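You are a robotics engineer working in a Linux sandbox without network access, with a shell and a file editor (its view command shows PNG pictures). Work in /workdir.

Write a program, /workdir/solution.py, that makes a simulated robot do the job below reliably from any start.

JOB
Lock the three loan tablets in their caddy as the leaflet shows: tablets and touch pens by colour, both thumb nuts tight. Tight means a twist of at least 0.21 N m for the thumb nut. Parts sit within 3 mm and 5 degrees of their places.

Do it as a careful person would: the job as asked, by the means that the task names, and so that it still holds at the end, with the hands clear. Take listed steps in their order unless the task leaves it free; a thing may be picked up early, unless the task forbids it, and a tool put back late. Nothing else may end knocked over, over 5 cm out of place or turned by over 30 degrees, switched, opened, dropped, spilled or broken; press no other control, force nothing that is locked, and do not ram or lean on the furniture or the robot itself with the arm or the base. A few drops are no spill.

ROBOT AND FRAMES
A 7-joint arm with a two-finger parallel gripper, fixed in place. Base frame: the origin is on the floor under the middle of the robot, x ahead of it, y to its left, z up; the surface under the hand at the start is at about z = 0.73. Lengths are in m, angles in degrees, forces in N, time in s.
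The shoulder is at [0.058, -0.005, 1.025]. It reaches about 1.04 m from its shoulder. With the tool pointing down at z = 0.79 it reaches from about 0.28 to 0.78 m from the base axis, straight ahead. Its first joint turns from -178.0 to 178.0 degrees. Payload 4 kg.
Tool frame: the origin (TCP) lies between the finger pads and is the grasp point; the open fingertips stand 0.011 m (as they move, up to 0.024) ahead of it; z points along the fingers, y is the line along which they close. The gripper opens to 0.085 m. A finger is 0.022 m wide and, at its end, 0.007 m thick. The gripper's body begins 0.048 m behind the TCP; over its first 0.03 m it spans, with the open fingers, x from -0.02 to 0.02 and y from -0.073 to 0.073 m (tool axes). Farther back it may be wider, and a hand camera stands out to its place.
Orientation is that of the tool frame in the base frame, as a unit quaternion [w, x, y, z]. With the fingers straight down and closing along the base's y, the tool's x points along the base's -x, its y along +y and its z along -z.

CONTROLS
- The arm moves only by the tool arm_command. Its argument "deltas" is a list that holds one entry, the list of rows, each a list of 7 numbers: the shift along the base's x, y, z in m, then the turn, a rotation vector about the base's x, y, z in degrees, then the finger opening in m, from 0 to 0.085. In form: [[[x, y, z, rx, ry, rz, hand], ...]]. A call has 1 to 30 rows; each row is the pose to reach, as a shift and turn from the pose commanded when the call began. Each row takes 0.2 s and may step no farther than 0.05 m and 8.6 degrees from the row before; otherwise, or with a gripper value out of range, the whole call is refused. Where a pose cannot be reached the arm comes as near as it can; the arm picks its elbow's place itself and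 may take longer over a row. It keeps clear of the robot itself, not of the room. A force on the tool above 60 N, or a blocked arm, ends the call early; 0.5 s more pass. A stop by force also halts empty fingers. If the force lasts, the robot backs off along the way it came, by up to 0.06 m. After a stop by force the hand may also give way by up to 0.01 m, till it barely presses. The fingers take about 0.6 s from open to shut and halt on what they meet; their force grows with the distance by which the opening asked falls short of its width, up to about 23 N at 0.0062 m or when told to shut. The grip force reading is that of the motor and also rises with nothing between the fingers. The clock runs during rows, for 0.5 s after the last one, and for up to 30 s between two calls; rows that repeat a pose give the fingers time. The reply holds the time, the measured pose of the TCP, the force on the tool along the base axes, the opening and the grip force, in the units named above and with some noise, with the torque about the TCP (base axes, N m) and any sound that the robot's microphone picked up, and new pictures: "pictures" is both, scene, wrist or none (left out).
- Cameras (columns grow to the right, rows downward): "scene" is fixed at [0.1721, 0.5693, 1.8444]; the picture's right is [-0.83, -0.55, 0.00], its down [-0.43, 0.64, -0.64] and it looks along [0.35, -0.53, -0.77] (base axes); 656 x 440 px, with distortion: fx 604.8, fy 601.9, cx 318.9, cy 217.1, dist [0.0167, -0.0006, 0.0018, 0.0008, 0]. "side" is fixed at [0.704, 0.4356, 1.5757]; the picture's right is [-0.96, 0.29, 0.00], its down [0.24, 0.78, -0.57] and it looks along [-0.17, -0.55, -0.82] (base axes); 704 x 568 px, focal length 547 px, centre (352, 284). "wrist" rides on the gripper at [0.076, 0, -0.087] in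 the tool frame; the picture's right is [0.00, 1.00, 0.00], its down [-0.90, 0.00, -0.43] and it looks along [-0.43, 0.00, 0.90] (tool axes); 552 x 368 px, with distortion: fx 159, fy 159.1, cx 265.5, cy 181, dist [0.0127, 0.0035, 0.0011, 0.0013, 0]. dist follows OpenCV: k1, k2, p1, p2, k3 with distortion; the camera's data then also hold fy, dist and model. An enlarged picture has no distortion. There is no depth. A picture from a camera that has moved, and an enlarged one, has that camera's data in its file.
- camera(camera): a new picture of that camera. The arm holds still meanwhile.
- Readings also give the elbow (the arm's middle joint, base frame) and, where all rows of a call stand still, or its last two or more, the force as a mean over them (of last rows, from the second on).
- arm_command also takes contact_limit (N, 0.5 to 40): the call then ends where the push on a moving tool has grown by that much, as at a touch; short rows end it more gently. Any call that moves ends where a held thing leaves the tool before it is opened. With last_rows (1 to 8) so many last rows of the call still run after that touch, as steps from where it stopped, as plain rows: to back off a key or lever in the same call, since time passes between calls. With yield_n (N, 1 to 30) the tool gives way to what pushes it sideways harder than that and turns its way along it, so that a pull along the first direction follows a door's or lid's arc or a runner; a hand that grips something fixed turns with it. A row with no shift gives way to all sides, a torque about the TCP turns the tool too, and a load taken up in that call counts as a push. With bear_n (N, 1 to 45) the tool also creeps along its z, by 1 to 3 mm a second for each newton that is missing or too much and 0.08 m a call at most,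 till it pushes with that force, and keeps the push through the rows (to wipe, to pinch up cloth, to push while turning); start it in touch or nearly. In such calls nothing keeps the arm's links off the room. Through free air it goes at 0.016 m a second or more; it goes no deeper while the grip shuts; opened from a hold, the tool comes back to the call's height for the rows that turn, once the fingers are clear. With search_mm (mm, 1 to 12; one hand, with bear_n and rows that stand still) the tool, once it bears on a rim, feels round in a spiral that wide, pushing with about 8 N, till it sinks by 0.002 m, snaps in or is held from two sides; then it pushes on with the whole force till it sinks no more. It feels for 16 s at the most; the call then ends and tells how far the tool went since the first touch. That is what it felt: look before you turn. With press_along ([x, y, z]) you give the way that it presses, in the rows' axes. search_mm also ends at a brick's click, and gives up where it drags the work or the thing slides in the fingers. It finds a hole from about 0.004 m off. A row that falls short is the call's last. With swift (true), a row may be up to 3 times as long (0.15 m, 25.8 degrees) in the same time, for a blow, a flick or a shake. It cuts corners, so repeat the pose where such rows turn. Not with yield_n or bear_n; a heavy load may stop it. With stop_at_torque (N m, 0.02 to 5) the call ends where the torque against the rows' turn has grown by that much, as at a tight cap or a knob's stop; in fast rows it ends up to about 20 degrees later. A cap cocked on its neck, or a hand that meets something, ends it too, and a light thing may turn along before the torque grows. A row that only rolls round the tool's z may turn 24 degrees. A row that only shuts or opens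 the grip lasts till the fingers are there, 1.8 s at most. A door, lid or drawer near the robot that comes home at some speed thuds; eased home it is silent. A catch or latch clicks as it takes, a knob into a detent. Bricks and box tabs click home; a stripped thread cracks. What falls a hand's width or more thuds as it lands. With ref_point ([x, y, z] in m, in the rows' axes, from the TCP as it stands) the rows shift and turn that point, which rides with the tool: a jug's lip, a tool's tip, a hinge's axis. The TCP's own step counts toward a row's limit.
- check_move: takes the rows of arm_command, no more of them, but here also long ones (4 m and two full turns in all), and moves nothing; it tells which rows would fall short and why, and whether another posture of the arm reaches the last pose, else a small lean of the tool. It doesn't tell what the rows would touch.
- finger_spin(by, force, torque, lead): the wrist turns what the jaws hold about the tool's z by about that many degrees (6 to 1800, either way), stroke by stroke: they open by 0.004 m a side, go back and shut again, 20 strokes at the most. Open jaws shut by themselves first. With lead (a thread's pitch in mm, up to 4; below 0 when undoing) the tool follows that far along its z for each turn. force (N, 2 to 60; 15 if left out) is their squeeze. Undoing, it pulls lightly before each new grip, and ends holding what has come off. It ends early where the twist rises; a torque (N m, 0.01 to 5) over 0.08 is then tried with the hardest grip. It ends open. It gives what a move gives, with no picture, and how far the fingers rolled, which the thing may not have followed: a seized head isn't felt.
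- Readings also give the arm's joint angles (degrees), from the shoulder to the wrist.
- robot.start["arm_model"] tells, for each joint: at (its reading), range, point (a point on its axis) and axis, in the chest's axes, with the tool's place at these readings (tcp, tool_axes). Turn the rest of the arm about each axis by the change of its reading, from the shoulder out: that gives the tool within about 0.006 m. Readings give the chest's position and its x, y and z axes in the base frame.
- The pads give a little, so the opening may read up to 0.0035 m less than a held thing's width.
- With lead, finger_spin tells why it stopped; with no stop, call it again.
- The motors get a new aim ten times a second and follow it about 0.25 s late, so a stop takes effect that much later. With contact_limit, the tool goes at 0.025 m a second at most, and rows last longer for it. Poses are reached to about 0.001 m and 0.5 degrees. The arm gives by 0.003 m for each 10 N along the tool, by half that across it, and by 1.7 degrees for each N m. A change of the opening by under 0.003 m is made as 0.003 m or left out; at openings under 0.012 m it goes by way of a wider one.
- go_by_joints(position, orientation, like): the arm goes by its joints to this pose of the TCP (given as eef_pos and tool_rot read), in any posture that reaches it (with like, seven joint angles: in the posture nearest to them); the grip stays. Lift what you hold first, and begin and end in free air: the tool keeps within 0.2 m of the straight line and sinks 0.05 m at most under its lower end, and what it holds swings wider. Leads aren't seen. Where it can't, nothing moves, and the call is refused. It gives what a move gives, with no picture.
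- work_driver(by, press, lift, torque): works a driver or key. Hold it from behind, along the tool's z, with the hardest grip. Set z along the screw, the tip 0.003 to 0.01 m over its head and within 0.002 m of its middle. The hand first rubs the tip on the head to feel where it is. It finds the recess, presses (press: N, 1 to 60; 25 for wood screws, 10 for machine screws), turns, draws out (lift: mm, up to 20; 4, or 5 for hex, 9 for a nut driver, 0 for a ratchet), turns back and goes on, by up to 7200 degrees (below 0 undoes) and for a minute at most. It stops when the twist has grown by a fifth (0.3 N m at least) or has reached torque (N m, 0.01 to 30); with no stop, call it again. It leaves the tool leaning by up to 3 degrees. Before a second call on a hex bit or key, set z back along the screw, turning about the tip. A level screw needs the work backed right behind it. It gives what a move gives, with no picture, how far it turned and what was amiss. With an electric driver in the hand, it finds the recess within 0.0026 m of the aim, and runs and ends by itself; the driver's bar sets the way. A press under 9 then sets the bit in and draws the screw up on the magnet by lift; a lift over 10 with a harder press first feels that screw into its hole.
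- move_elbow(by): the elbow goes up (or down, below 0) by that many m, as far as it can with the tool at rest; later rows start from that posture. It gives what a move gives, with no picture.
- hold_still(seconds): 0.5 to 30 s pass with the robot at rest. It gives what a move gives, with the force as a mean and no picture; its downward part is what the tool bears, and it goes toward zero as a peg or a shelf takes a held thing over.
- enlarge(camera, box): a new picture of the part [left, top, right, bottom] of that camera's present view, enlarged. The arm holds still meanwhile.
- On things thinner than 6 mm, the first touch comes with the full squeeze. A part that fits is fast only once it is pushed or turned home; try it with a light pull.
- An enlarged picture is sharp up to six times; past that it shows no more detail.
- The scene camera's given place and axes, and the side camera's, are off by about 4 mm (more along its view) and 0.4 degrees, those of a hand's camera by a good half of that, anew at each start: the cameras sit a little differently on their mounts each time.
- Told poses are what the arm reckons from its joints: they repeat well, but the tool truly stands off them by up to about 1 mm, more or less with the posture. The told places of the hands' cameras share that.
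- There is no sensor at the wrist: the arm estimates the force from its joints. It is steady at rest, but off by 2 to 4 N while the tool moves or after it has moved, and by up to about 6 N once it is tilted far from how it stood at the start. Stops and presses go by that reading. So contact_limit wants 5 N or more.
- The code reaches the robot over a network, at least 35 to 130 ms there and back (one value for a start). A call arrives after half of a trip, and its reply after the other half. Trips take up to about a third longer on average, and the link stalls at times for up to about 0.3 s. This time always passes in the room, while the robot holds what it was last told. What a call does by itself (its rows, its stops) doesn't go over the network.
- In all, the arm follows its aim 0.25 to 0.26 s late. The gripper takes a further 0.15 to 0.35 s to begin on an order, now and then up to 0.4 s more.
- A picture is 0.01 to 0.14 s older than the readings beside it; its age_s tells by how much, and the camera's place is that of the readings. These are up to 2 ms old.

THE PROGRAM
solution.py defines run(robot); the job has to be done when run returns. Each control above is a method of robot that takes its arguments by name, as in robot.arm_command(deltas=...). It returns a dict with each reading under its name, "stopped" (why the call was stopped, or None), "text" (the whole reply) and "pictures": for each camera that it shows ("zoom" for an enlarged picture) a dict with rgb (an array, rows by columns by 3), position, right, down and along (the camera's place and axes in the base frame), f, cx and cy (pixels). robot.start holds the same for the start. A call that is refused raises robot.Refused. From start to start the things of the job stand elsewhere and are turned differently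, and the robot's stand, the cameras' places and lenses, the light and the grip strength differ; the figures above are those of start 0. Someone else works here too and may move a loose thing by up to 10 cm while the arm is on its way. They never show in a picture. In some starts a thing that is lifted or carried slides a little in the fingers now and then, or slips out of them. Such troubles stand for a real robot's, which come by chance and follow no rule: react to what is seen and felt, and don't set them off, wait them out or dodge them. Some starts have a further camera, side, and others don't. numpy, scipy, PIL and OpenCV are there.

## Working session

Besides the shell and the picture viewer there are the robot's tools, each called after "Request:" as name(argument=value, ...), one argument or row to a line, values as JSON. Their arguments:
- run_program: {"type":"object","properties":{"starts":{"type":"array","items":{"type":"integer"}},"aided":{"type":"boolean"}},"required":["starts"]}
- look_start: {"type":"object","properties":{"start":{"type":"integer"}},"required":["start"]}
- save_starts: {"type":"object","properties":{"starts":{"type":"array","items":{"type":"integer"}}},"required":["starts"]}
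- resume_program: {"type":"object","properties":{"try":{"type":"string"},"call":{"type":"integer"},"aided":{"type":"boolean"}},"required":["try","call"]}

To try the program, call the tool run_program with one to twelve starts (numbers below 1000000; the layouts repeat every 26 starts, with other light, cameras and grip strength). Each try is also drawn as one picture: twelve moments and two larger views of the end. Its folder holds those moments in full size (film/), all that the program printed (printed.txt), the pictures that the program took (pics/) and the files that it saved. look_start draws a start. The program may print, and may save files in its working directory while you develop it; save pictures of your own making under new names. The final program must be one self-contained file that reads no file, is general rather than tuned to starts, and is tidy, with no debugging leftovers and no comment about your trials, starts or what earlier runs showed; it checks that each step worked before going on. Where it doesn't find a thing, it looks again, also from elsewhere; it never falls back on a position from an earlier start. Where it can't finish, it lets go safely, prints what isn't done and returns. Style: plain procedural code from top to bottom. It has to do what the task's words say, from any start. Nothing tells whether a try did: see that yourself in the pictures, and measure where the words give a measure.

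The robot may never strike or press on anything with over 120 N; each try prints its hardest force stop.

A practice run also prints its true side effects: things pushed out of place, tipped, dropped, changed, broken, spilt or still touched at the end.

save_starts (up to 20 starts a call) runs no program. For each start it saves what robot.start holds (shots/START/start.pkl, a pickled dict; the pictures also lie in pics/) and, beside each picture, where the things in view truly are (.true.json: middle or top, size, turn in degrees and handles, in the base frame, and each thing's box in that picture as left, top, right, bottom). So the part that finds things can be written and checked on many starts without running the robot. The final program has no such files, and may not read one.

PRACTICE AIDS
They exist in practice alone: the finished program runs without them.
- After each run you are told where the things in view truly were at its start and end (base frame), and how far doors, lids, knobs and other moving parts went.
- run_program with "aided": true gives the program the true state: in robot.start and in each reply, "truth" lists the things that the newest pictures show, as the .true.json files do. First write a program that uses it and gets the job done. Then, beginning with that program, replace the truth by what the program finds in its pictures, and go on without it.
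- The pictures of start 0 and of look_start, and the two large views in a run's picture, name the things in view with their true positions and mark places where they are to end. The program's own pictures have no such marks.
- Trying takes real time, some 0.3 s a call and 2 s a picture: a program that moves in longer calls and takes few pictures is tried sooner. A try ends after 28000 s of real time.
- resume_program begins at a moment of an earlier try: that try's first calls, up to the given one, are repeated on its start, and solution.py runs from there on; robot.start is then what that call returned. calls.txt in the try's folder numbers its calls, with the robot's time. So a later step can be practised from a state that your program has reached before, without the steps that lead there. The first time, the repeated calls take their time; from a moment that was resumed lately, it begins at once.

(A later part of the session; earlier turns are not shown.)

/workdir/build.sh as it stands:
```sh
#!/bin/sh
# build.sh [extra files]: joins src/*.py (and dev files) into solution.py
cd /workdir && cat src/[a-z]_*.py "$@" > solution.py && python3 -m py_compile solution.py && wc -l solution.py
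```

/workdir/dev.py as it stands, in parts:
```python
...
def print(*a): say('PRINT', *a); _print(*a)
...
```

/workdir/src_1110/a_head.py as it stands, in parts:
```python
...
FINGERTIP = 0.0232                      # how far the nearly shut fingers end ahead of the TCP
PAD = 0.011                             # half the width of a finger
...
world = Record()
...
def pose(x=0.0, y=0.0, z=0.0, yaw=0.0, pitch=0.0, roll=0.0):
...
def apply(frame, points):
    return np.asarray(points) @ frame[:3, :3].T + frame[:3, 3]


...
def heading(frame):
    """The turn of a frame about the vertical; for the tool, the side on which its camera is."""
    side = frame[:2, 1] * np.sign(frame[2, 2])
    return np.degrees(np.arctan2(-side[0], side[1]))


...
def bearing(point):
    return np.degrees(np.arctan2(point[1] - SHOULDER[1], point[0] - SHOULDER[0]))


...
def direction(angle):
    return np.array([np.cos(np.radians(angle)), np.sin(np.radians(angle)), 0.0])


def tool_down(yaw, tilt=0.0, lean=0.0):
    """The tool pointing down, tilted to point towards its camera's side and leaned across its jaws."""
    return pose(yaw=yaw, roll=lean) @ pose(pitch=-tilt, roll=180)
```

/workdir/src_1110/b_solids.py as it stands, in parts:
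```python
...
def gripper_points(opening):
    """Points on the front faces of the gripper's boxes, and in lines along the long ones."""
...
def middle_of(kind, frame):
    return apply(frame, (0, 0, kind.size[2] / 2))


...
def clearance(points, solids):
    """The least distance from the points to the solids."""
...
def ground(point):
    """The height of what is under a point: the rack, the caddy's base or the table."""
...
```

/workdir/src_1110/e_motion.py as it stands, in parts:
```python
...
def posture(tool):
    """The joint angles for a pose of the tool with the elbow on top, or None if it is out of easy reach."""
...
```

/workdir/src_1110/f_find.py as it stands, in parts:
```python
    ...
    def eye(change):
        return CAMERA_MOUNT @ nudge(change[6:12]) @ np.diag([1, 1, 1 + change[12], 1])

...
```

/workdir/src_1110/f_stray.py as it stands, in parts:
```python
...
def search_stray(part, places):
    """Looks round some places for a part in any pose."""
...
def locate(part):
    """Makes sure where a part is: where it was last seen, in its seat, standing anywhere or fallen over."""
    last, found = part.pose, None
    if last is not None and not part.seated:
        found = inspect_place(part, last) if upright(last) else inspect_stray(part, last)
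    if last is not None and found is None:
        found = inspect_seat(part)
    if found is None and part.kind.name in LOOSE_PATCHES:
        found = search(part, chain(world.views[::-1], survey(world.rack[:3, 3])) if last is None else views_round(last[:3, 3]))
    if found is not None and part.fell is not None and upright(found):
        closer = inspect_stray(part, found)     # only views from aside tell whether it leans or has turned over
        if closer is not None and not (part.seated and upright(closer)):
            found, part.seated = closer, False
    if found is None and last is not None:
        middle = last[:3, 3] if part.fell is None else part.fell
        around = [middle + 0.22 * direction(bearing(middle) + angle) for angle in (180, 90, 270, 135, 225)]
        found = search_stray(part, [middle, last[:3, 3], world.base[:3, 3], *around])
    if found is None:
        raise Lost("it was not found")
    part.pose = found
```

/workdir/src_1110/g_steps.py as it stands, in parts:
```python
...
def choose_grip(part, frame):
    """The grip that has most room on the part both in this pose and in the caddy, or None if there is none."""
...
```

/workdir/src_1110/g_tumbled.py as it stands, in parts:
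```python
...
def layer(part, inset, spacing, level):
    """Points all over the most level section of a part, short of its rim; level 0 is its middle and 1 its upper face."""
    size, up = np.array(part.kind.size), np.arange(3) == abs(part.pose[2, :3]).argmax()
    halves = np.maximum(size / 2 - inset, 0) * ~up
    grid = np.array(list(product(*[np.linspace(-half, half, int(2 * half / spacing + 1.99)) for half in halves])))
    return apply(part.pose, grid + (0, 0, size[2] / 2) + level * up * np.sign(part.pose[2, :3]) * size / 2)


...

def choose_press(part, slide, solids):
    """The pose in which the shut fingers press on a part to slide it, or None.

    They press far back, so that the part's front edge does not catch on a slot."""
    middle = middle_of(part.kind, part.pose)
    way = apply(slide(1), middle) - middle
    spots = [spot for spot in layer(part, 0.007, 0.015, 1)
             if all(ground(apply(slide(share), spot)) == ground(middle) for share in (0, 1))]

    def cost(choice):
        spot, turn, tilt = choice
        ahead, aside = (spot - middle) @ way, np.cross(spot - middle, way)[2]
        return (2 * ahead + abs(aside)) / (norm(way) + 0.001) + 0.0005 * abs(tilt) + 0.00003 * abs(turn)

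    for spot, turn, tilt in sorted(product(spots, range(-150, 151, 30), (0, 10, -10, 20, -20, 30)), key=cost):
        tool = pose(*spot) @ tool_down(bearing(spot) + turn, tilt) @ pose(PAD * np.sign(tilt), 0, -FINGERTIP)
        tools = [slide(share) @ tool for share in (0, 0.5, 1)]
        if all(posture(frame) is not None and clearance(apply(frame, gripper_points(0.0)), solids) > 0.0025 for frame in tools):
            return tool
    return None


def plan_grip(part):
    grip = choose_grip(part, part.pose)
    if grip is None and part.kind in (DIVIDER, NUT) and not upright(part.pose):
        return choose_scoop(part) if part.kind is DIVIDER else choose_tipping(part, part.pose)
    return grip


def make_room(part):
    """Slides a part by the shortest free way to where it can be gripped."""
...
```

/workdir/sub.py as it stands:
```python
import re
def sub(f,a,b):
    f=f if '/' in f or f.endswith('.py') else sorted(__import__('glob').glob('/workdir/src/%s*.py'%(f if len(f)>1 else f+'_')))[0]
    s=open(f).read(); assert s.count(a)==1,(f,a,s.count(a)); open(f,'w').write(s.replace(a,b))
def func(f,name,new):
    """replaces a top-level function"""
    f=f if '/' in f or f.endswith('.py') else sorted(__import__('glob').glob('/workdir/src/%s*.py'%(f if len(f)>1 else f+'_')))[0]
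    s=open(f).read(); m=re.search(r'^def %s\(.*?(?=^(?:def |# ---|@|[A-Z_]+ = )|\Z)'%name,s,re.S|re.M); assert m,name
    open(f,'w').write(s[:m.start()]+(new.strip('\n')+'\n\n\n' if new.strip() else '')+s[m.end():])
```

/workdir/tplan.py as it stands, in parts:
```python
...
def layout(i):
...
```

```bash
cd /workdir && for d in runs/0{21,22,23,24,25,26,27,28,29,30,31,32,33,34,35,36,37,39,51,56,57,58}_start*; do [ -f $d/dev.txt ] || continue; n=$(grep -c "INSTALL" $d/dev.txt); s=$(grep -c "SLID #" $d/dev.txt); echo "$d parts $n slid $s $(grep -c 'PRINT.*\(left the tool\|left the fingers\|come up\)' $d/dev.txt)"; done | awk '$5>0 || $6>0' ; ls -d runs/0{21,22,23,24,25,26,27,28,29,30,31,32,33,34,35,36,37,39,51,56}_start* | wc -l; grep -h "SLID #" runs/056_start*/dev.txt runs/051*/dev.txt | cut -c1-150 | head -70
```

```text
runs/022_start3 parts 3 slid 0 1
runs/024_start0 parts 4 slid 26 0
runs/024_start3 parts 8 slid 20 0
runs/024_start5 parts 7 slid 7 0
runs/025_start0 parts 15 slid 14 0
runs/025_start3 parts 15 slid 5 0
runs/025_start5 parts 15 slid 1 0
runs/029_start1 parts 21 slid 3 0
runs/029_start10 parts 21 slid 14 0
runs/029_start15 parts 21 slid 2 0
runs/029_start18 parts 2 slid 2 1
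runs/029_start20 parts 21 slid 22 1
runs/029_start22 parts 21 slid 18 0
runs/029_start23 parts 21 slid 8 0
runs/029_start7 parts 21 slid 12 0
runs/033_start28 parts 21 slid 5 0
runs/033_start30 parts 21 slid 2 1
runs/033_start32 parts 14 slid 12 0
runs/033_start34 parts 21 slid 7 0
runs/033_start35 parts 21 slid 9 0
runs/033_start38 parts 21 slid 2 0
runs/033_start39 parts 21 slid 17 0
runs/033_start40 parts 2 slid 125 0
runs/033_start42 parts 21 slid 23 1
runs/033_start43 parts 21 slid 7 0
runs/033_start45 parts 21 slid 9 1
runs/034_start32 parts 0 slid 1 0
runs/035_start10 parts 4 slid 13 0
runs/035_start22 parts 4 slid 12 1
runs/035_start3 parts 6 slid 14 1
runs/035_start39 parts 4 slid 16 0
runs/035_start40 parts 5 slid 113 0
runs/036_start39 parts 1 slid 2 0
runs/037_start10 parts 1 slid 2 0
runs/039_start73 parts 8 slid 0 1
runs/039_start77 parts 4 slid 0 2
runs/051_start9 parts 0 slid 1 1
runs/056_start103 parts 21 slid 1 0
runs/056_start57 parts 21 slid 4 0
runs/056_start60 parts 21 slid 1 0
runs/056_start61 parts 21 slid 15 0
runs/056_start65 parts 21 slid 8 1
runs/056_start67 parts 21 slid 3 0
runs/056_start75 parts 18 slid 19 3
runs/056_start76 parts 21 slid 4 0
runs/056_start92 parts 18 slid 8 1
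runs/056_start99 parts 21 slid 27 1
runs/057_start75 parts 1 slid 1 1
71
 273.1       SLID #100 divider ['install', 'fit_in', 'lift'] z 858 TRUE [ 0.6 -0.2 -2. ] tilt 19 [0.0, 1.2, -2.1] 0.004
 174.8       SLID #61 divider ['slot_in', 'wiggle_down', 'push'] z 840 TRUE [-1.9  0.1  0.3] tilt 2 [-1.1, 1.1, -2.5] 0.004
 272.9       SLID #102 divider ['install', 'fit_in', 'lift'] z 858 TRUE [-1.2  0.7 -1.2] tilt 19 [-0.8, 0.6, 0.7] 0.004
 444.4       SLID #174 tablet ['install', 'fit_in', 'lift'] z 902 TRUE [-1.7 -0.3 -0.8] tilt 0 [-0.8, -1.3, -4.1] 0.0073
 858.6       SLID #346 lock bar ['travel', 'move', 'move'] z 943 TRUE [-1.5  0.4 -1.2] tilt 0 [1.3, -1.7, -0.8] 0.0241
 304.8       SLID #111 divider ['insert_plate', 'slot_in', 'lower'] z 828 TRUE [-0.5  0.5 -1.9] tilt 0 [-0.8, 0.0, 2.3] 0.004
 147.0       SLID #53 divider ['install', 'fit_in', 'lift'] z 853 TRUE [ -0.4   6.6 -20.2] tilt 1 [-0.7, 3.8, -0.5] 0.0043
 150.6       SLID #54 divider ['lift', 'move', 'move'] z 1006 TRUE [ -1.4   3.2 -20.8] tilt 3 [-0.5, 1.4, -1.1] 0.004
 156.0       SLID #55 divider ['travel', 'move', 'move'] z 1006 TRUE [ -0.5   3.2 -20.8] tilt 3 [-0.6, 2.3, -0.4] 0.004
 162.2       SLID #59 divider ['slot_in', 'move', 'move'] z 861 TRUE [ -2.1   2.8 -21.9] tilt 3 [0.0, 3.0, 6.9] 0.004
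 166.5       SLID #62 divider ['insert_plate', 'move', 'move'] z 862 TRUE [ -1.1   0.8 -21.3] tilt 2 [0.6, 1.8, -1.4] 0.004
 172.1       SLID #65 divider ['insert_plate', 'square_up', 'set_fingers'] z 861 TRUE [ -0.5  -0.6 -21.3] tilt 4 [-0.1, 1.3, 0.7] 0.012
 175.3       SLID #66 divider ['square_up', 'move', 'move'] z 840 TRUE [ 0.2 -1.1 -0.2] tilt 4 [-0.5, 2.2, 0.5] 0.012
 176.9       SLID #67 divider ['square_up', 'close_on', 'set_fingers'] z 840 TRUE [-0.7  0.6  0.2] tilt 1 [-0.4, 2.2, 0.8] 0.004
 230.6       SLID #91 divider ['lift', 'move', 'move'] z 1006 TRUE [-0.8  0.5 -3.3] tilt 7 [0.0, 1.3, -0.8] 0.004
 251.3       SLID #97 divider ['slot_in', 'wiggle_down', 'push'] z 841 TRUE [ 0.5  0.2 -3.8] tilt 3 [-0.9, 0.8, 0.5] 0.004
 270.9       SLID #103 divider ['insert_plate', 'square_up', 'set_fingers'] z 845 TRUE [-0.5  2.  -3.2] tilt 3 [-0.5, 1.2, 0.4] 0.012
 272.2       SLID #104 divider ['square_up', 'move', 'move'] z 838 TRUE [-0.4  2.2  3.8] tilt 3 [-0.3, 0.7, 0.2] 0.012
 275.0       SLID #106 divider ['square_up', 'close_on', 'set_fingers'] z 840 TRUE [-0.6 -0.1 -0.5] tilt 0 [-0.5, 1.3, 0.0] 0.004
 550.5       SLID #222 tablet ['travel', 'move', 'move'] z 1055 TRUE [ 1.   0.  -7.2] tilt 0 [-0.7, 1.9, -2.9] 0.0072
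 584.4       SLID #234 tablet ['square_up', 'move', 'move'] z 890 TRUE [ 0.7 -0.5 -0.3] tilt 0 [-0.3, 0.9, 1.0] 0.0161
 160.3       SLID #56 divider ['travel', 'move', 'move'] z 1010 TRUE [-0.1 -1.3  1.4] tilt 0 [1.7, 4.5, 0.0] 0.004
 357.5       SLID #133 tablet ['slot_in', 'wiggle_down', 'push'] z 888 TRUE [-0.1 -1.7  0.6] tilt 1 [1.4, 0.3, -4.1] 0.0073
 475.3       SLID #182 tablet ['insert_plate', 'slot_in', 'push'] z 876 TRUE [ 0.6 -1.5 -0.8] tilt 1 [2.0, 2.2, -3.5] 0.0073
 813.8       SLID #333 sleeve ['travel', 'move', 'move'] z 954 TRUE [-0.2 -1.1  1.7] tilt 0 [2.3, -0.5, 1.0] 0.0173
 855.7       SLID #354 lock bar ['install', 'fit_in', 'lift'] z 773 TRUE [ -1.4   0.6 -15.8] tilt 0 [4.2, 0.8, -1.8] 0.0
 902.0       SLID #377 lock bar ['install', 'fit_in', 'lift'] z 792 TRUE [ 0.6 -0.4  0.6] tilt 0 [3.7, -0.8, -0.4] 0.0245
 910.7       SLID #379 lock bar ['travel', 'move', 'move'] z 948 TRUE [ 0.9  0.3 -1.9] tilt 1 [2.9, 1.7, -0.2] 0.024
 968.3       SLID #404 thumb nut ['lift', 'move', 'move'] z 946 TRUE [-1.9 -0.4  1.3] tilt 0 [3.4, 2.2, -1.7] 0.0288
 279.0       SLID #104 divider ['install', 'fit_in', 'lift'] z 858 TRUE [-1.1 -0.4 -2. ] tilt 19 [-0.8, 0.7, -3.8] 0.004
 391.5       SLID #152 tablet ['install', 'fit_in', 'lift'] z 902 TRUE [-1.4 -0.  -1.5] tilt 0 [-0.6, 0.5, -5.7] 0.0072
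 798.5       SLID #316 sleeve ['insert_peg', 'work_down', 'lower'] z 942 TRUE [-1.5  0.5 -1.1] tilt 0 [-0.7, -0.3, -0.2] 0.0168
 105.1       SLID #32 divider ['travel', 'move', 'move'] z 1005 TRUE [-2.4  0.2 -7.3] tilt 5 [1.5, 2.0, -1.7] 0.004
 109.5       SLID #33 divider ['travel', 'move', 'move'] z 1006 TRUE [-2.2 -0.3 -7.7] tilt 4 [0.9, 2.4, -1.5] 0.004
 114.5       SLID #36 divider ['slot_in', 'move', 'move'] z 858 TRUE [-1.8 -0.3 -7.7] tilt 2 [2.3, 1.9, -1.1] 0.004
 129.3       SLID #39 divider ['insert_plate', 'slot_in', 'push'] z 835 TRUE [-4.4 -0.2 -7.2] tilt 6 [1.9, 1.9, 0.9] 0.004
 132.5       SLID #40 divider ['insert_plate', 'move', 'move'] z 862 TRUE [-4.4 -0.4 -7.1] tilt 8 [1.0, 1.0, -2.3] 0.004
 138.3       SLID #42 divider ['insert_plate', 'square_up', 'lower'] z 846 TRUE [ 0.3 -0.2 -6.4] tilt 0 [1.0, 1.1, 0.7] 0.004
 139.9       SLID #43 divider ['insert_plate', 'square_up', 'set_fingers'] z 846 TRUE [ 0.8  2.  -5.2] tilt 3 [1.3, 0.7, -0.6] 0.012
 141.8       SLID #44 divider ['square_up', 'move', 'move'] z 840 TRUE [-0.6  1.3 -0.1] tilt 4 [1.1, 0.5, 0.3] 0.012
 143.4       SLID #45 divider ['square_up', 'close_on', 'set_fingers'] z 840 TRUE [-0.8  0.4 -0.6] tilt 0 [1.3, 0.8, 0.3] 0.004
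 262.4       SLID #93 divider ['install', 'fit_in', 'lift'] z 854 TRUE [  0.4  -0.1 -10.1] tilt 8 [1.0, 1.0, -2.7] 0.004
 307.1       SLID #107 divider ['square_up', 'move', 'move'] z 841 TRUE [-0.4 -0.3  0.3] tilt 0 [1.1, 0.5, 0.1] 0.012
 309.1       SLID #108 divider ['square_up', 'close_on', 'set_fingers'] z 841 TRUE [-1.3  0.5 -1.2] tilt 0 [0.1, 0.9, 0.4] 0.004
 313.8       SLID #112 divider ['slot_in', 'move', 'move'] z 860 TRUE [-0.  -0.3 -1. ] tilt 3 [1.1, 1.6, -1.7] 0.004
 361.4       SLID #131 divider ['install', 'fit_in', 'lift'] z 858 TRUE [-0.   0.  -2.1] tilt 18 [1.2, 0.9, -2.6] 0.004
1073.8       SLID #414 thumb nut ['lift', 'move', 'move'] z 869 TRUE [  -0.4   -0.1 -113.6] tilt 0 [0.5, 0.5, -0.8] 0.0
1534.2       SLID #565 thumb nut ['travel', 'move', 'move'] z 948 TRUE [ -17.7   24.2 -179.4] tilt 0 [-0.8, 0.9, -0.3] 0.0
1535.4       SLID #566 thumb nut ['run', 'install', 'recover'] z 948 TRUE [ -18.3   24.7 -191.2] tilt 0 [0.0, 2.5, 0.0] 0.0
1591.5       SLID #596 thumb nut ['lift', 'move', 'move'] z 869 TRUE [ -27.    73.7 -103.4] tilt 77 [0.4, 0.5, -0.6] 0.0
1592.7       SLID #597 thumb nut ['run', 'install', 'recover'] z 869 TRUE [ -14.9   43.6 -113.3] tilt 180 [1.1, 0.2, -1.5] 0.0
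 415.9       SLID #159 tablet ['insert_plate', 'slot_in', 'lower'] z 868 TRUE [-1.7  0.3 -0.8] tilt 0 [1.3, 0.9, -0.3] 0.0072
 938.4       SLID #371 lock bar ['install', 'fit_in', 'lift'] z 794 TRUE [-0.1 -0.  -0.3] tilt 0 [0.6, -1.0, -1.9] 0.0248
 946.2       SLID #373 lock bar ['travel', 'move', 'move'] z 950 TRUE [-0.6  0.4 -0.4] tilt 8 [2.2, 2.4, -1.3] 0.0248
 975.1       SLID #382 lock bar ['insert_peg', 'work_down', 'push'] z 906 TRUE [0.3 0.7 0.7] tilt 4 [0.9, -0.6, 1.3] 0.0244
 225.1       SLID #80 divider ['travel', 'move', 'move'] z 1006 TRUE [-0.2 -0.4 -6.4] tilt 1 [0.4, 0.9, -1.4] 0.004
 258.4       SLID #91 divider ['insert_plate', 'square_up', 'set_fingers'] z 847 TRUE [-1.2  1.6 -5.9] tilt 3 [-1.0, 0.0, -0.5] 0.012
 260.2       SLID #92 divider ['square_up', 'move', 'move'] z 841 TRUE [-0.7  1.5 -0.4] tilt 3 [-0.9, 1.1, -0.4] 0.012
 262.0       SLID #93 divider ['square_up', 'close_on', 'set_fingers'] z 841 TRUE [-1.1 -0.  -0.9] tilt 0 [-1.0, 0.9, -0.9] 0.004
1015.5       SLID #395 thumb nut ['lift', 'move', 'move'] z 946 TRUE [-0.9 -0.2 -3. ] tilt 1 [-0.5, 1.4, -1.1] 0.0293
1088.2       SLID #418 thumb nut ['insert_peg', 'work_down', 'lower'] z 925 TRUE [-0.7 -0.2 -0.8] tilt 7 [-2.2, 2.4, 18.1] 0.0288
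1581.2       SLID #584 thumb nut ['install', 'fit_in', 'lift'] z 790 TRUE [ 0.3 -0.5 -2.3] tilt 0 [1.0, 1.3, -2.2] 0.0288
1583.9       SLID #585 thumb nut ['lift', 'move', 'move'] z 921 TRUE [  26.5  102.4 -164.4] tilt 180 [0.6, 1.1, -2.4] 0.0
  82.8       SLID #28 divider ['install', 'fit_in', 'lift'] z 853 TRUE [ 0.1  0.3 -8.4] tilt 7 [0.3, -1.6, -0.4] 0.004
  90.7       SLID #30 divider ['travel', 'move', 'move'] z 1007 TRUE [ -2.1  -0.  -15. ] tilt 4 [1.2, -1.0, -1.5] 0.004
  94.9       SLID #31 divider ['travel', 'move', 'move'] z 1007 TRUE [ -1.5   0.4 -14.7] tilt 3 [0.2, -1.2, -0.7] 0.004
  99.7       SLID #34 divider ['slot_in', 'move', 'move'] z 859 TRUE [ -2.1   0.4 -15.5] tilt 1 [1.2, -1.8, -0.4] 0.004
 118.1       SLID #38 divider ['insert_plate', 'move', 'move'] z 863 TRUE [ -1.    0.1 -14.2] tilt 1 [1.0, -0.7, -1.1] 0.004
 124.5       SLID #41 divider ['insert_plate', 'square_up', 'set_fingers'] z 856 TRUE [  0.9   0.9 -14.9] tilt 0 [0.0, -1.0, 1.1] 0.012
 127.2       SLID #42 divider ['square_up', 'move', 'move'] z 840 TRUE [-0.2  0.5  0.9] tilt 0 [0.0, -0.8, 1.2] 0.012
```

```bash
cd /workdir && export OMP_NUM_THREADS=1 OPENBLAS_NUM_THREADS=1 && python3 - <<'E'
from sub import *
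func('g_tumbled','choose_press','''
def choose_press(part, slide, solids):
    """The pose from which the shut fingers go down to slide a part, or None.

    For a straight way they get behind it.  Else they press on it, far back, lest its front edge catch on a slot."""
    middle = middle_of(part.kind, part.pose)
    way = apply(slide(1), middle) - middle
    spots = [spot for spot in layer(part, 0.007, 0.015, 1)
             if all(ground(apply(slide(share), spot)) == ground(middle) for share in (0, 1))]

    def cost(choice):
        spot, turn, tilt = choice
        ahead, aside = (spot - middle) @ way, np.cross(spot - middle, way)[2]
        return (2 * ahead + abs(aside)) / (norm(way) + 0.001) + 0.0005 * abs(tilt) + 0.00003 * abs(turn)

    tilts = (0, 10, -10, 20, -20, 30)
    choices = sorted(product(spots, range(-150, 151, 30), tilts), key=cost)
    course = abs(way @ part.pose[:3, :3])
    if abs(heading(slide(1))) < 1 and course.max() > 0.99 * norm(way):
        behind = middle - way / norm(way) * (part.kind.size[course.argmax()] / 2 + 0.011) + [0, 0, 0.0035]
        turn = np.degrees(np.arctan2(way[1], way[0])) - bearing(behind)
        choices[:0] = [(behind, turn + side, tilt) for tilt, side in product(tilts, (90, -90))]
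    for spot, turn, tilt in choices:
        tool = pose(*spot) @ tool_down(bearing(spot) + turn, tilt) @ pose(PAD * np.sign(tilt), 0, -FINGERTIP)
        tools = [slide(share) @ tool for share in (0, 0.5, 1)]
        if all(posture(frame) is not None and clearance(apply(frame, gripper_points(0.0)), solids) > 0.0025 for frame in tools):
            return tool
    return None
''')
sub('f_stray','''    if found is None and last is not None:
        middle = last[:3, 3] if part.fell is None else part.fell
        around = [middle + 0.22 * direction(bearing(middle) + angle) for angle in (180, 90, 270, 135, 225)]
        found = search_stray(part, [middle, last[:3, 3], world.base[:3, 3], *around])
''','''    if found is None:
        origin = apply(world.rack, (-0.05, 0.15, 0)) if last is None else last[:3, 3]
        middle = origin if part.fell is None else part.fell
        around = [middle + 0.22 * direction(bearing(middle) + angle) for angle in (180, 90, 270, 135, 225)]
        found = search_stray(part, [middle, origin, world.base[:3, 3], *around])
''')
E
grep -n "stray divider" runs/059_start2/dev.txt | head -3; grep -n "FALL\|INSTALL" runs/059_start{2,3}/dev.txt | cut -c1-120; awk '$1>230 && $1<612' runs/059_start2/dev.txt | grep "spot" | cut -c1-150 | head -40
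```

```text
45: 230.7    v22 stray divider [-53.1 188.8  25. ] axis [-24.7 -50.8   9.6] 0.74 0.72 TRUE [0.3 0.4 0.1] tilt 81
117: 673.7    v57 stray divider [-55.8 198.2  21.7] axis [-28.6 -48.   12.6] 0.13 0.13 TRUE [-2.5 -1.9 -7.1] tilt 87
126: 726.8    v67 stray divider [-50.  203.4  22.4] axis [-34.2 -45.9   3.2] 0.73 0.71 TRUE [ 0.3 -0.3 -0. ] tilt 87
runs/059_start2/dev.txt:7:  61.8 INSTALL divider None [  0. -60.] call 19
runs/059_start2/dev.txt:22: 128.8 INSTALL divider None [ 0. 60.] call 44
runs/059_start2/dev.txt:28: 163.1 FALL divider call 56 [-27.2 119.3 274.9]
runs/059_start2/dev.txt:244:1196.1 INSTALL divider None [  0. -20.] call 321
runs/059_start2/dev.txt:259:1256.0 INSTALL divider None [ 0. 20.] call 345
runs/059_start2/dev.txt:265:1283.9 FALL divider call 356 [-19.5  68.6 229.1]
runs/059_start3/dev.txt:7:  59.8 INSTALL divider None [  0. -60.] call 19
runs/059_start3/dev.txt:13:  87.8 FALL divider call 30 [-25.  145.2 153.3]
runs/059_start3/dev.txt:80: 369.4 INSTALL divider None [ 0. 60.] call 123
runs/059_start3/dev.txt:110: 471.4 INSTALL divider None [  0. -20.] call 162
runs/059_start3/dev.txt:117: 502.2 FALL divider call 174 [ -1.2  66.3 275.3]
runs/059_start3/dev.txt:151: 654.7 INSTALL divider None [ 0. 20.] call 234
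runs/059_start3/dev.txt:157: 682.6 FALL divider call 245 [-19.8  67.8 160.4]
 230.7    v0 spot sleeve [(0.46, [463, 377]), (0.38, [563, 409]), (0.38, [558, -313]), (0.31, [452, 430])]
 237.6    v26 spot sleeve [(0.4, [507, 665]), (0.37, [458, 620]), (0.34, [414, 446]), (0.33, [484, 746])]
 245.9    v27 spot sleeve [(0.3, [495, -274]), (0.28, [753, 50]), (0.26, [437, 394]), (0.23, [558, -250])]
 257.8    v28 spot sleeve [(0.39, [385, 428]), (0.37, [451, 398]), (0.36, [484, 382]), (0.33, [403, 428])]
 272.6    v29 spot sleeve [(0.38, [670, 30]), (0.38, [521, -227]), (0.36, [640, 2]), (0.36, [755, -262])]
 280.0    v30 spot sleeve [(0.33, [557, -312]), (0.49, [154, 249]), (0.3, [531, -320]), (0.25, [491, -273])]
 286.9    v31 spot sleeve [(0.31, [389, 423]), (0.3, [416, 454]), (0.29, [195, 197]), (0.28, [286, 587])]
 300.9    v32 spot sleeve [(0.3, [535, -282]), (0.41, [601, -325]), (0.24, [468, -303]), (0.21, [573, -226])]
 314.9    v33 spot sleeve [(0.33, [666, 390]), (0.3, [617, 493]), (0.29, [476, 483]), (0.29, [644, 390])]
 327.1    v34 spot sleeve [(0.34, [583, -326]), (0.53, [311, 96]), (0.28, [190, -146]), (0.28, [533, -225])]
 341.9    v35 spot sleeve [(0.44, [421, 456]), (0.36, [412, 422]), (0.35, [463, 711]), (0.32, [335, 542])]
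 354.6    v36 spot sleeve [(0.36, [1078, -23]), (0.33, [1106, 10]), (0.31, [569, -266]), (0.29, [764, 36])]
 368.0    v37 spot sleeve [(0.4, [381, 558]), (0.37, [536, 468]), (0.37, [594, 442]), (0.37, [285, 643])]
 386.8    v38 spot sleeve [(0.33, [540, -327]), (0.31, [555, -283]), (0.31, [608, -260]), (0.3, [714, -222])]
 392.0    v39 spot sleeve [(0.54, [601, -326]), (0.0, [465, -269]), (0.0, [361, -269]), (0.0, [425, -289])]
 392.0    v39 spot sleeve [(0.54, [601, -326]), (0.0, [465, -269]), (0.0, [361, -269]), (0.0, [425, -289])]
 392.0    v38 spot sleeve [(0.33, [540, -327]), (0.31, [555, -283]), (0.31, [608, -260]), (0.3, [714, -222])]
 392.0    v37 spot sleeve [(0.4, [381, 558]), (0.37, [536, 468]), (0.37, [594, 442]), (0.37, [285, 643])]
 392.0    v36 spot sleeve [(0.36, [1078, -23]), (0.33, [1106, 10]), (0.31, [569, -266]), (0.29, [764, 36])]
 392.0    v35 spot sleeve [(0.44, [421, 456]), (0.36, [412, 422]), (0.35, [463, 711]), (0.32, [335, 542])]
 392.0    v34 spot sleeve [(0.34, [583, -326]), (0.53, [311, 96]), (0.28, [190, -146]), (0.28, [533, -225])]
 392.0    v33 spot sleeve [(0.33, [666, 390]), (0.3, [617, 493]), (0.29, [476, 483]), (0.29, [644, 390])]
 392.0    v32 spot sleeve [(0.3, [535, -282]), (0.41, [601, -325]), (0.24, [468, -303]), (0.21, [573, -226])]
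 392.0    v31 spot sleeve [(0.31, [389, 423]), (0.3, [416, 454]), (0.29, [195, 197]), (0.28, [286, 587])]
 392.0    v30 spot sleeve [(0.33, [557, -312]), (0.49, [154, 249]), (0.3, [531, -320]), (0.25, [491, -273])]
 392.0    v29 spot sleeve [(0.38, [670, 30]), (0.38, [521, -227]), (0.36, [640, 2]), (0.36, [755, -262])]
 392.0    v28 spot sleeve [(0.39, [385, 428]), (0.37, [451, 398]), (0.36, [484, 382]), (0.33, [403, 428])]
 392.0    v27 spot sleeve [(0.3, [495, -274]), (0.28, [753, 50]), (0.26, [437, 394]), (0.23, [558, -250])]
 392.0    v26 spot sleeve [(0.4, [507, 665]), (0.37, [458, 620]), (0.34, [414, 446]), (0.33, [484, 746])]
 392.0    v0 spot sleeve [(0.46, [463, 377]), (0.38, [563, 409]), (0.38, [558, -313]), (0.31, [452, 430])]
 437.6    v40 spot sleeve [(0.42, [392, 422]), (0.42, [461, 619]), (0.37, [465, 385]), (0.36, [508, 664])]
 444.5    v41 spot sleeve [(0.3, [457, 406]), (0.3, [496, -274]), (0.29, [596, -311]), (0.27, [441, 396])]
 454.7    v42 spot sleeve [(0.4, [452, 398]), (0.38, [486, 382]), (0.37, [548, 462]), (0.32, [375, 556])]
 468.3    v43 spot sleeve [(0.43, [640, 4]), (0.42, [589, -326]), (0.34, [519, -227]), (0.29, [755, -262])]
 475.1    v44 spot sleeve [(0.33, [186, -110]), (0.49, [152, 250]), (0.31, [534, -319]), (0.25, [557, -311])]
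 482.1    v45 spot sleeve [(0.29, [389, 423]), (0.28, [199, 235]), (0.25, [415, 452]), (0.25, [487, 380])]
 496.4    v46 spot sleeve [(0.31, [528, -301]), (0.27, [536, -282]), (0.35, [599, -325]), (0.24, [468, -302])]
 509.9    v47 spot sleeve [(0.33, [771, 53]), (0.32, [719, 450]), (0.3, [971, 511]), (0.28, [666, 390])]
 521.8    v48 spot sleeve [(0.39, [583, -326]), (0.32, [189, -145]), (0.28, [544, -273]), (0.26, [298, 50])]
 536.4    v49 spot sleeve [(0.42, [420, 456]), (0.36, [460, 645]), (0.32, [397, 427]), (0.31, [462, 391])]
```

```bash
cd /workdir && export OMP_NUM_THREADS=1 OPENBLAS_NUM_THREADS=1 && timeout 500 python3 tcov2.py 3 24 2>&1 | tail -12; cat > tb24.py <<'E'
from tplan import *
import tplan
G=tplan.choose_grip.__globals__
layout(24)
for p in world.parts[:12]: p.seated=True; p.pose=world.base@p.seat
part=world.parts[12]
for n in ('glide','move'): G[n]=lambda *a,**k: None
G['travel']=lambda t: print('tool',(inv(world.rack)@t)[:3].round(3))
old=G['slide_of']
def cp(part,*m):
    global M; M=m; return old(part,*m)
G['slide_of']=cp; world.aim=world.tool=np.eye(4); print((inv(world.rack)@part.pose)[:3]); make_room(part); print(M)
E
python3 tb24.py; grep -h "PRESS\|SLID TO" runs/056_start76/dev.txt | cut -c1-150
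```

```text
3 idx 0 none
3 idx 1 [-17, 146, 0] scoop [0.0, 16.0, 0.013, 0.0, 58.0] 4.0 3s
3 idx 2 [-49, 113, 0] slide ((-0.02), 0, 0) scoop [0.0, 0.0, 0.013, -0.066, 50.0] 4.0 1s
3 idx 3 [-20, 114, 190] slide (0.04, (-0.03), (-30)) scoop [180.0, 24.0, 0.009, 0.066, 58.0] 3.8 5s
3 idx 3 [-21, 103, 171] slide (0.08, 0, (-15)) scoop [180.0, 32.0, 0.013, 0.066, 58.0] 4.0 5s
24 idx 0 none
24 idx 1 none
24 idx 2 [43, 119, 0] slide ((-0.11), 0, 0) scoop [0.0, 0.0, 0.013, -0.066, 50.0] 4.0 7s
24 idx 3 [-20, 95, 184] slide (0.06, 0, (-15)) scoop [180.0, 24.0, 0.013, 0.066, 58.0] 4.0 3s
24 idx 3 [-6, 102, 193] slide (0.06, (-0.015), (-30)) scoop [180.0, 32.0, 0.013, 0.055, 58.0] 4.0 4s
[[-0.09 -1.    0.    0.14]
 [ 1.   -0.09  0.   -0.05]
 [ 0.    0.    1.    0.  ]]
tool [[ 0.81  0.36  0.47  0.14]
 [ 0.31 -0.93  0.18  0.05]
 [ 0.5   0.   -0.87  0.05]]
(np.float64(-0.02), 0.015, np.int64(-15))
 854.0   PRESS (array([139.3,  47.3,  37.6]), 171, np.float64(-20.0)) to [127.3 -68.6   6. ] -15
 881.5   SLID TO [128.8 -68.2   6. ] cpu 6.8
 888.7   PRESS (array([146.7, -79.3,  37.6]), 161, np.float64(-20.0)) to [124.7 -70.5   6. ] -15
 914.2   SLID TO [126.8 -70.2   6.2] cpu 4.1
```

```bash
cd /workdir; sh build.sh dev.py
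```

```text
1991 solution.py
```

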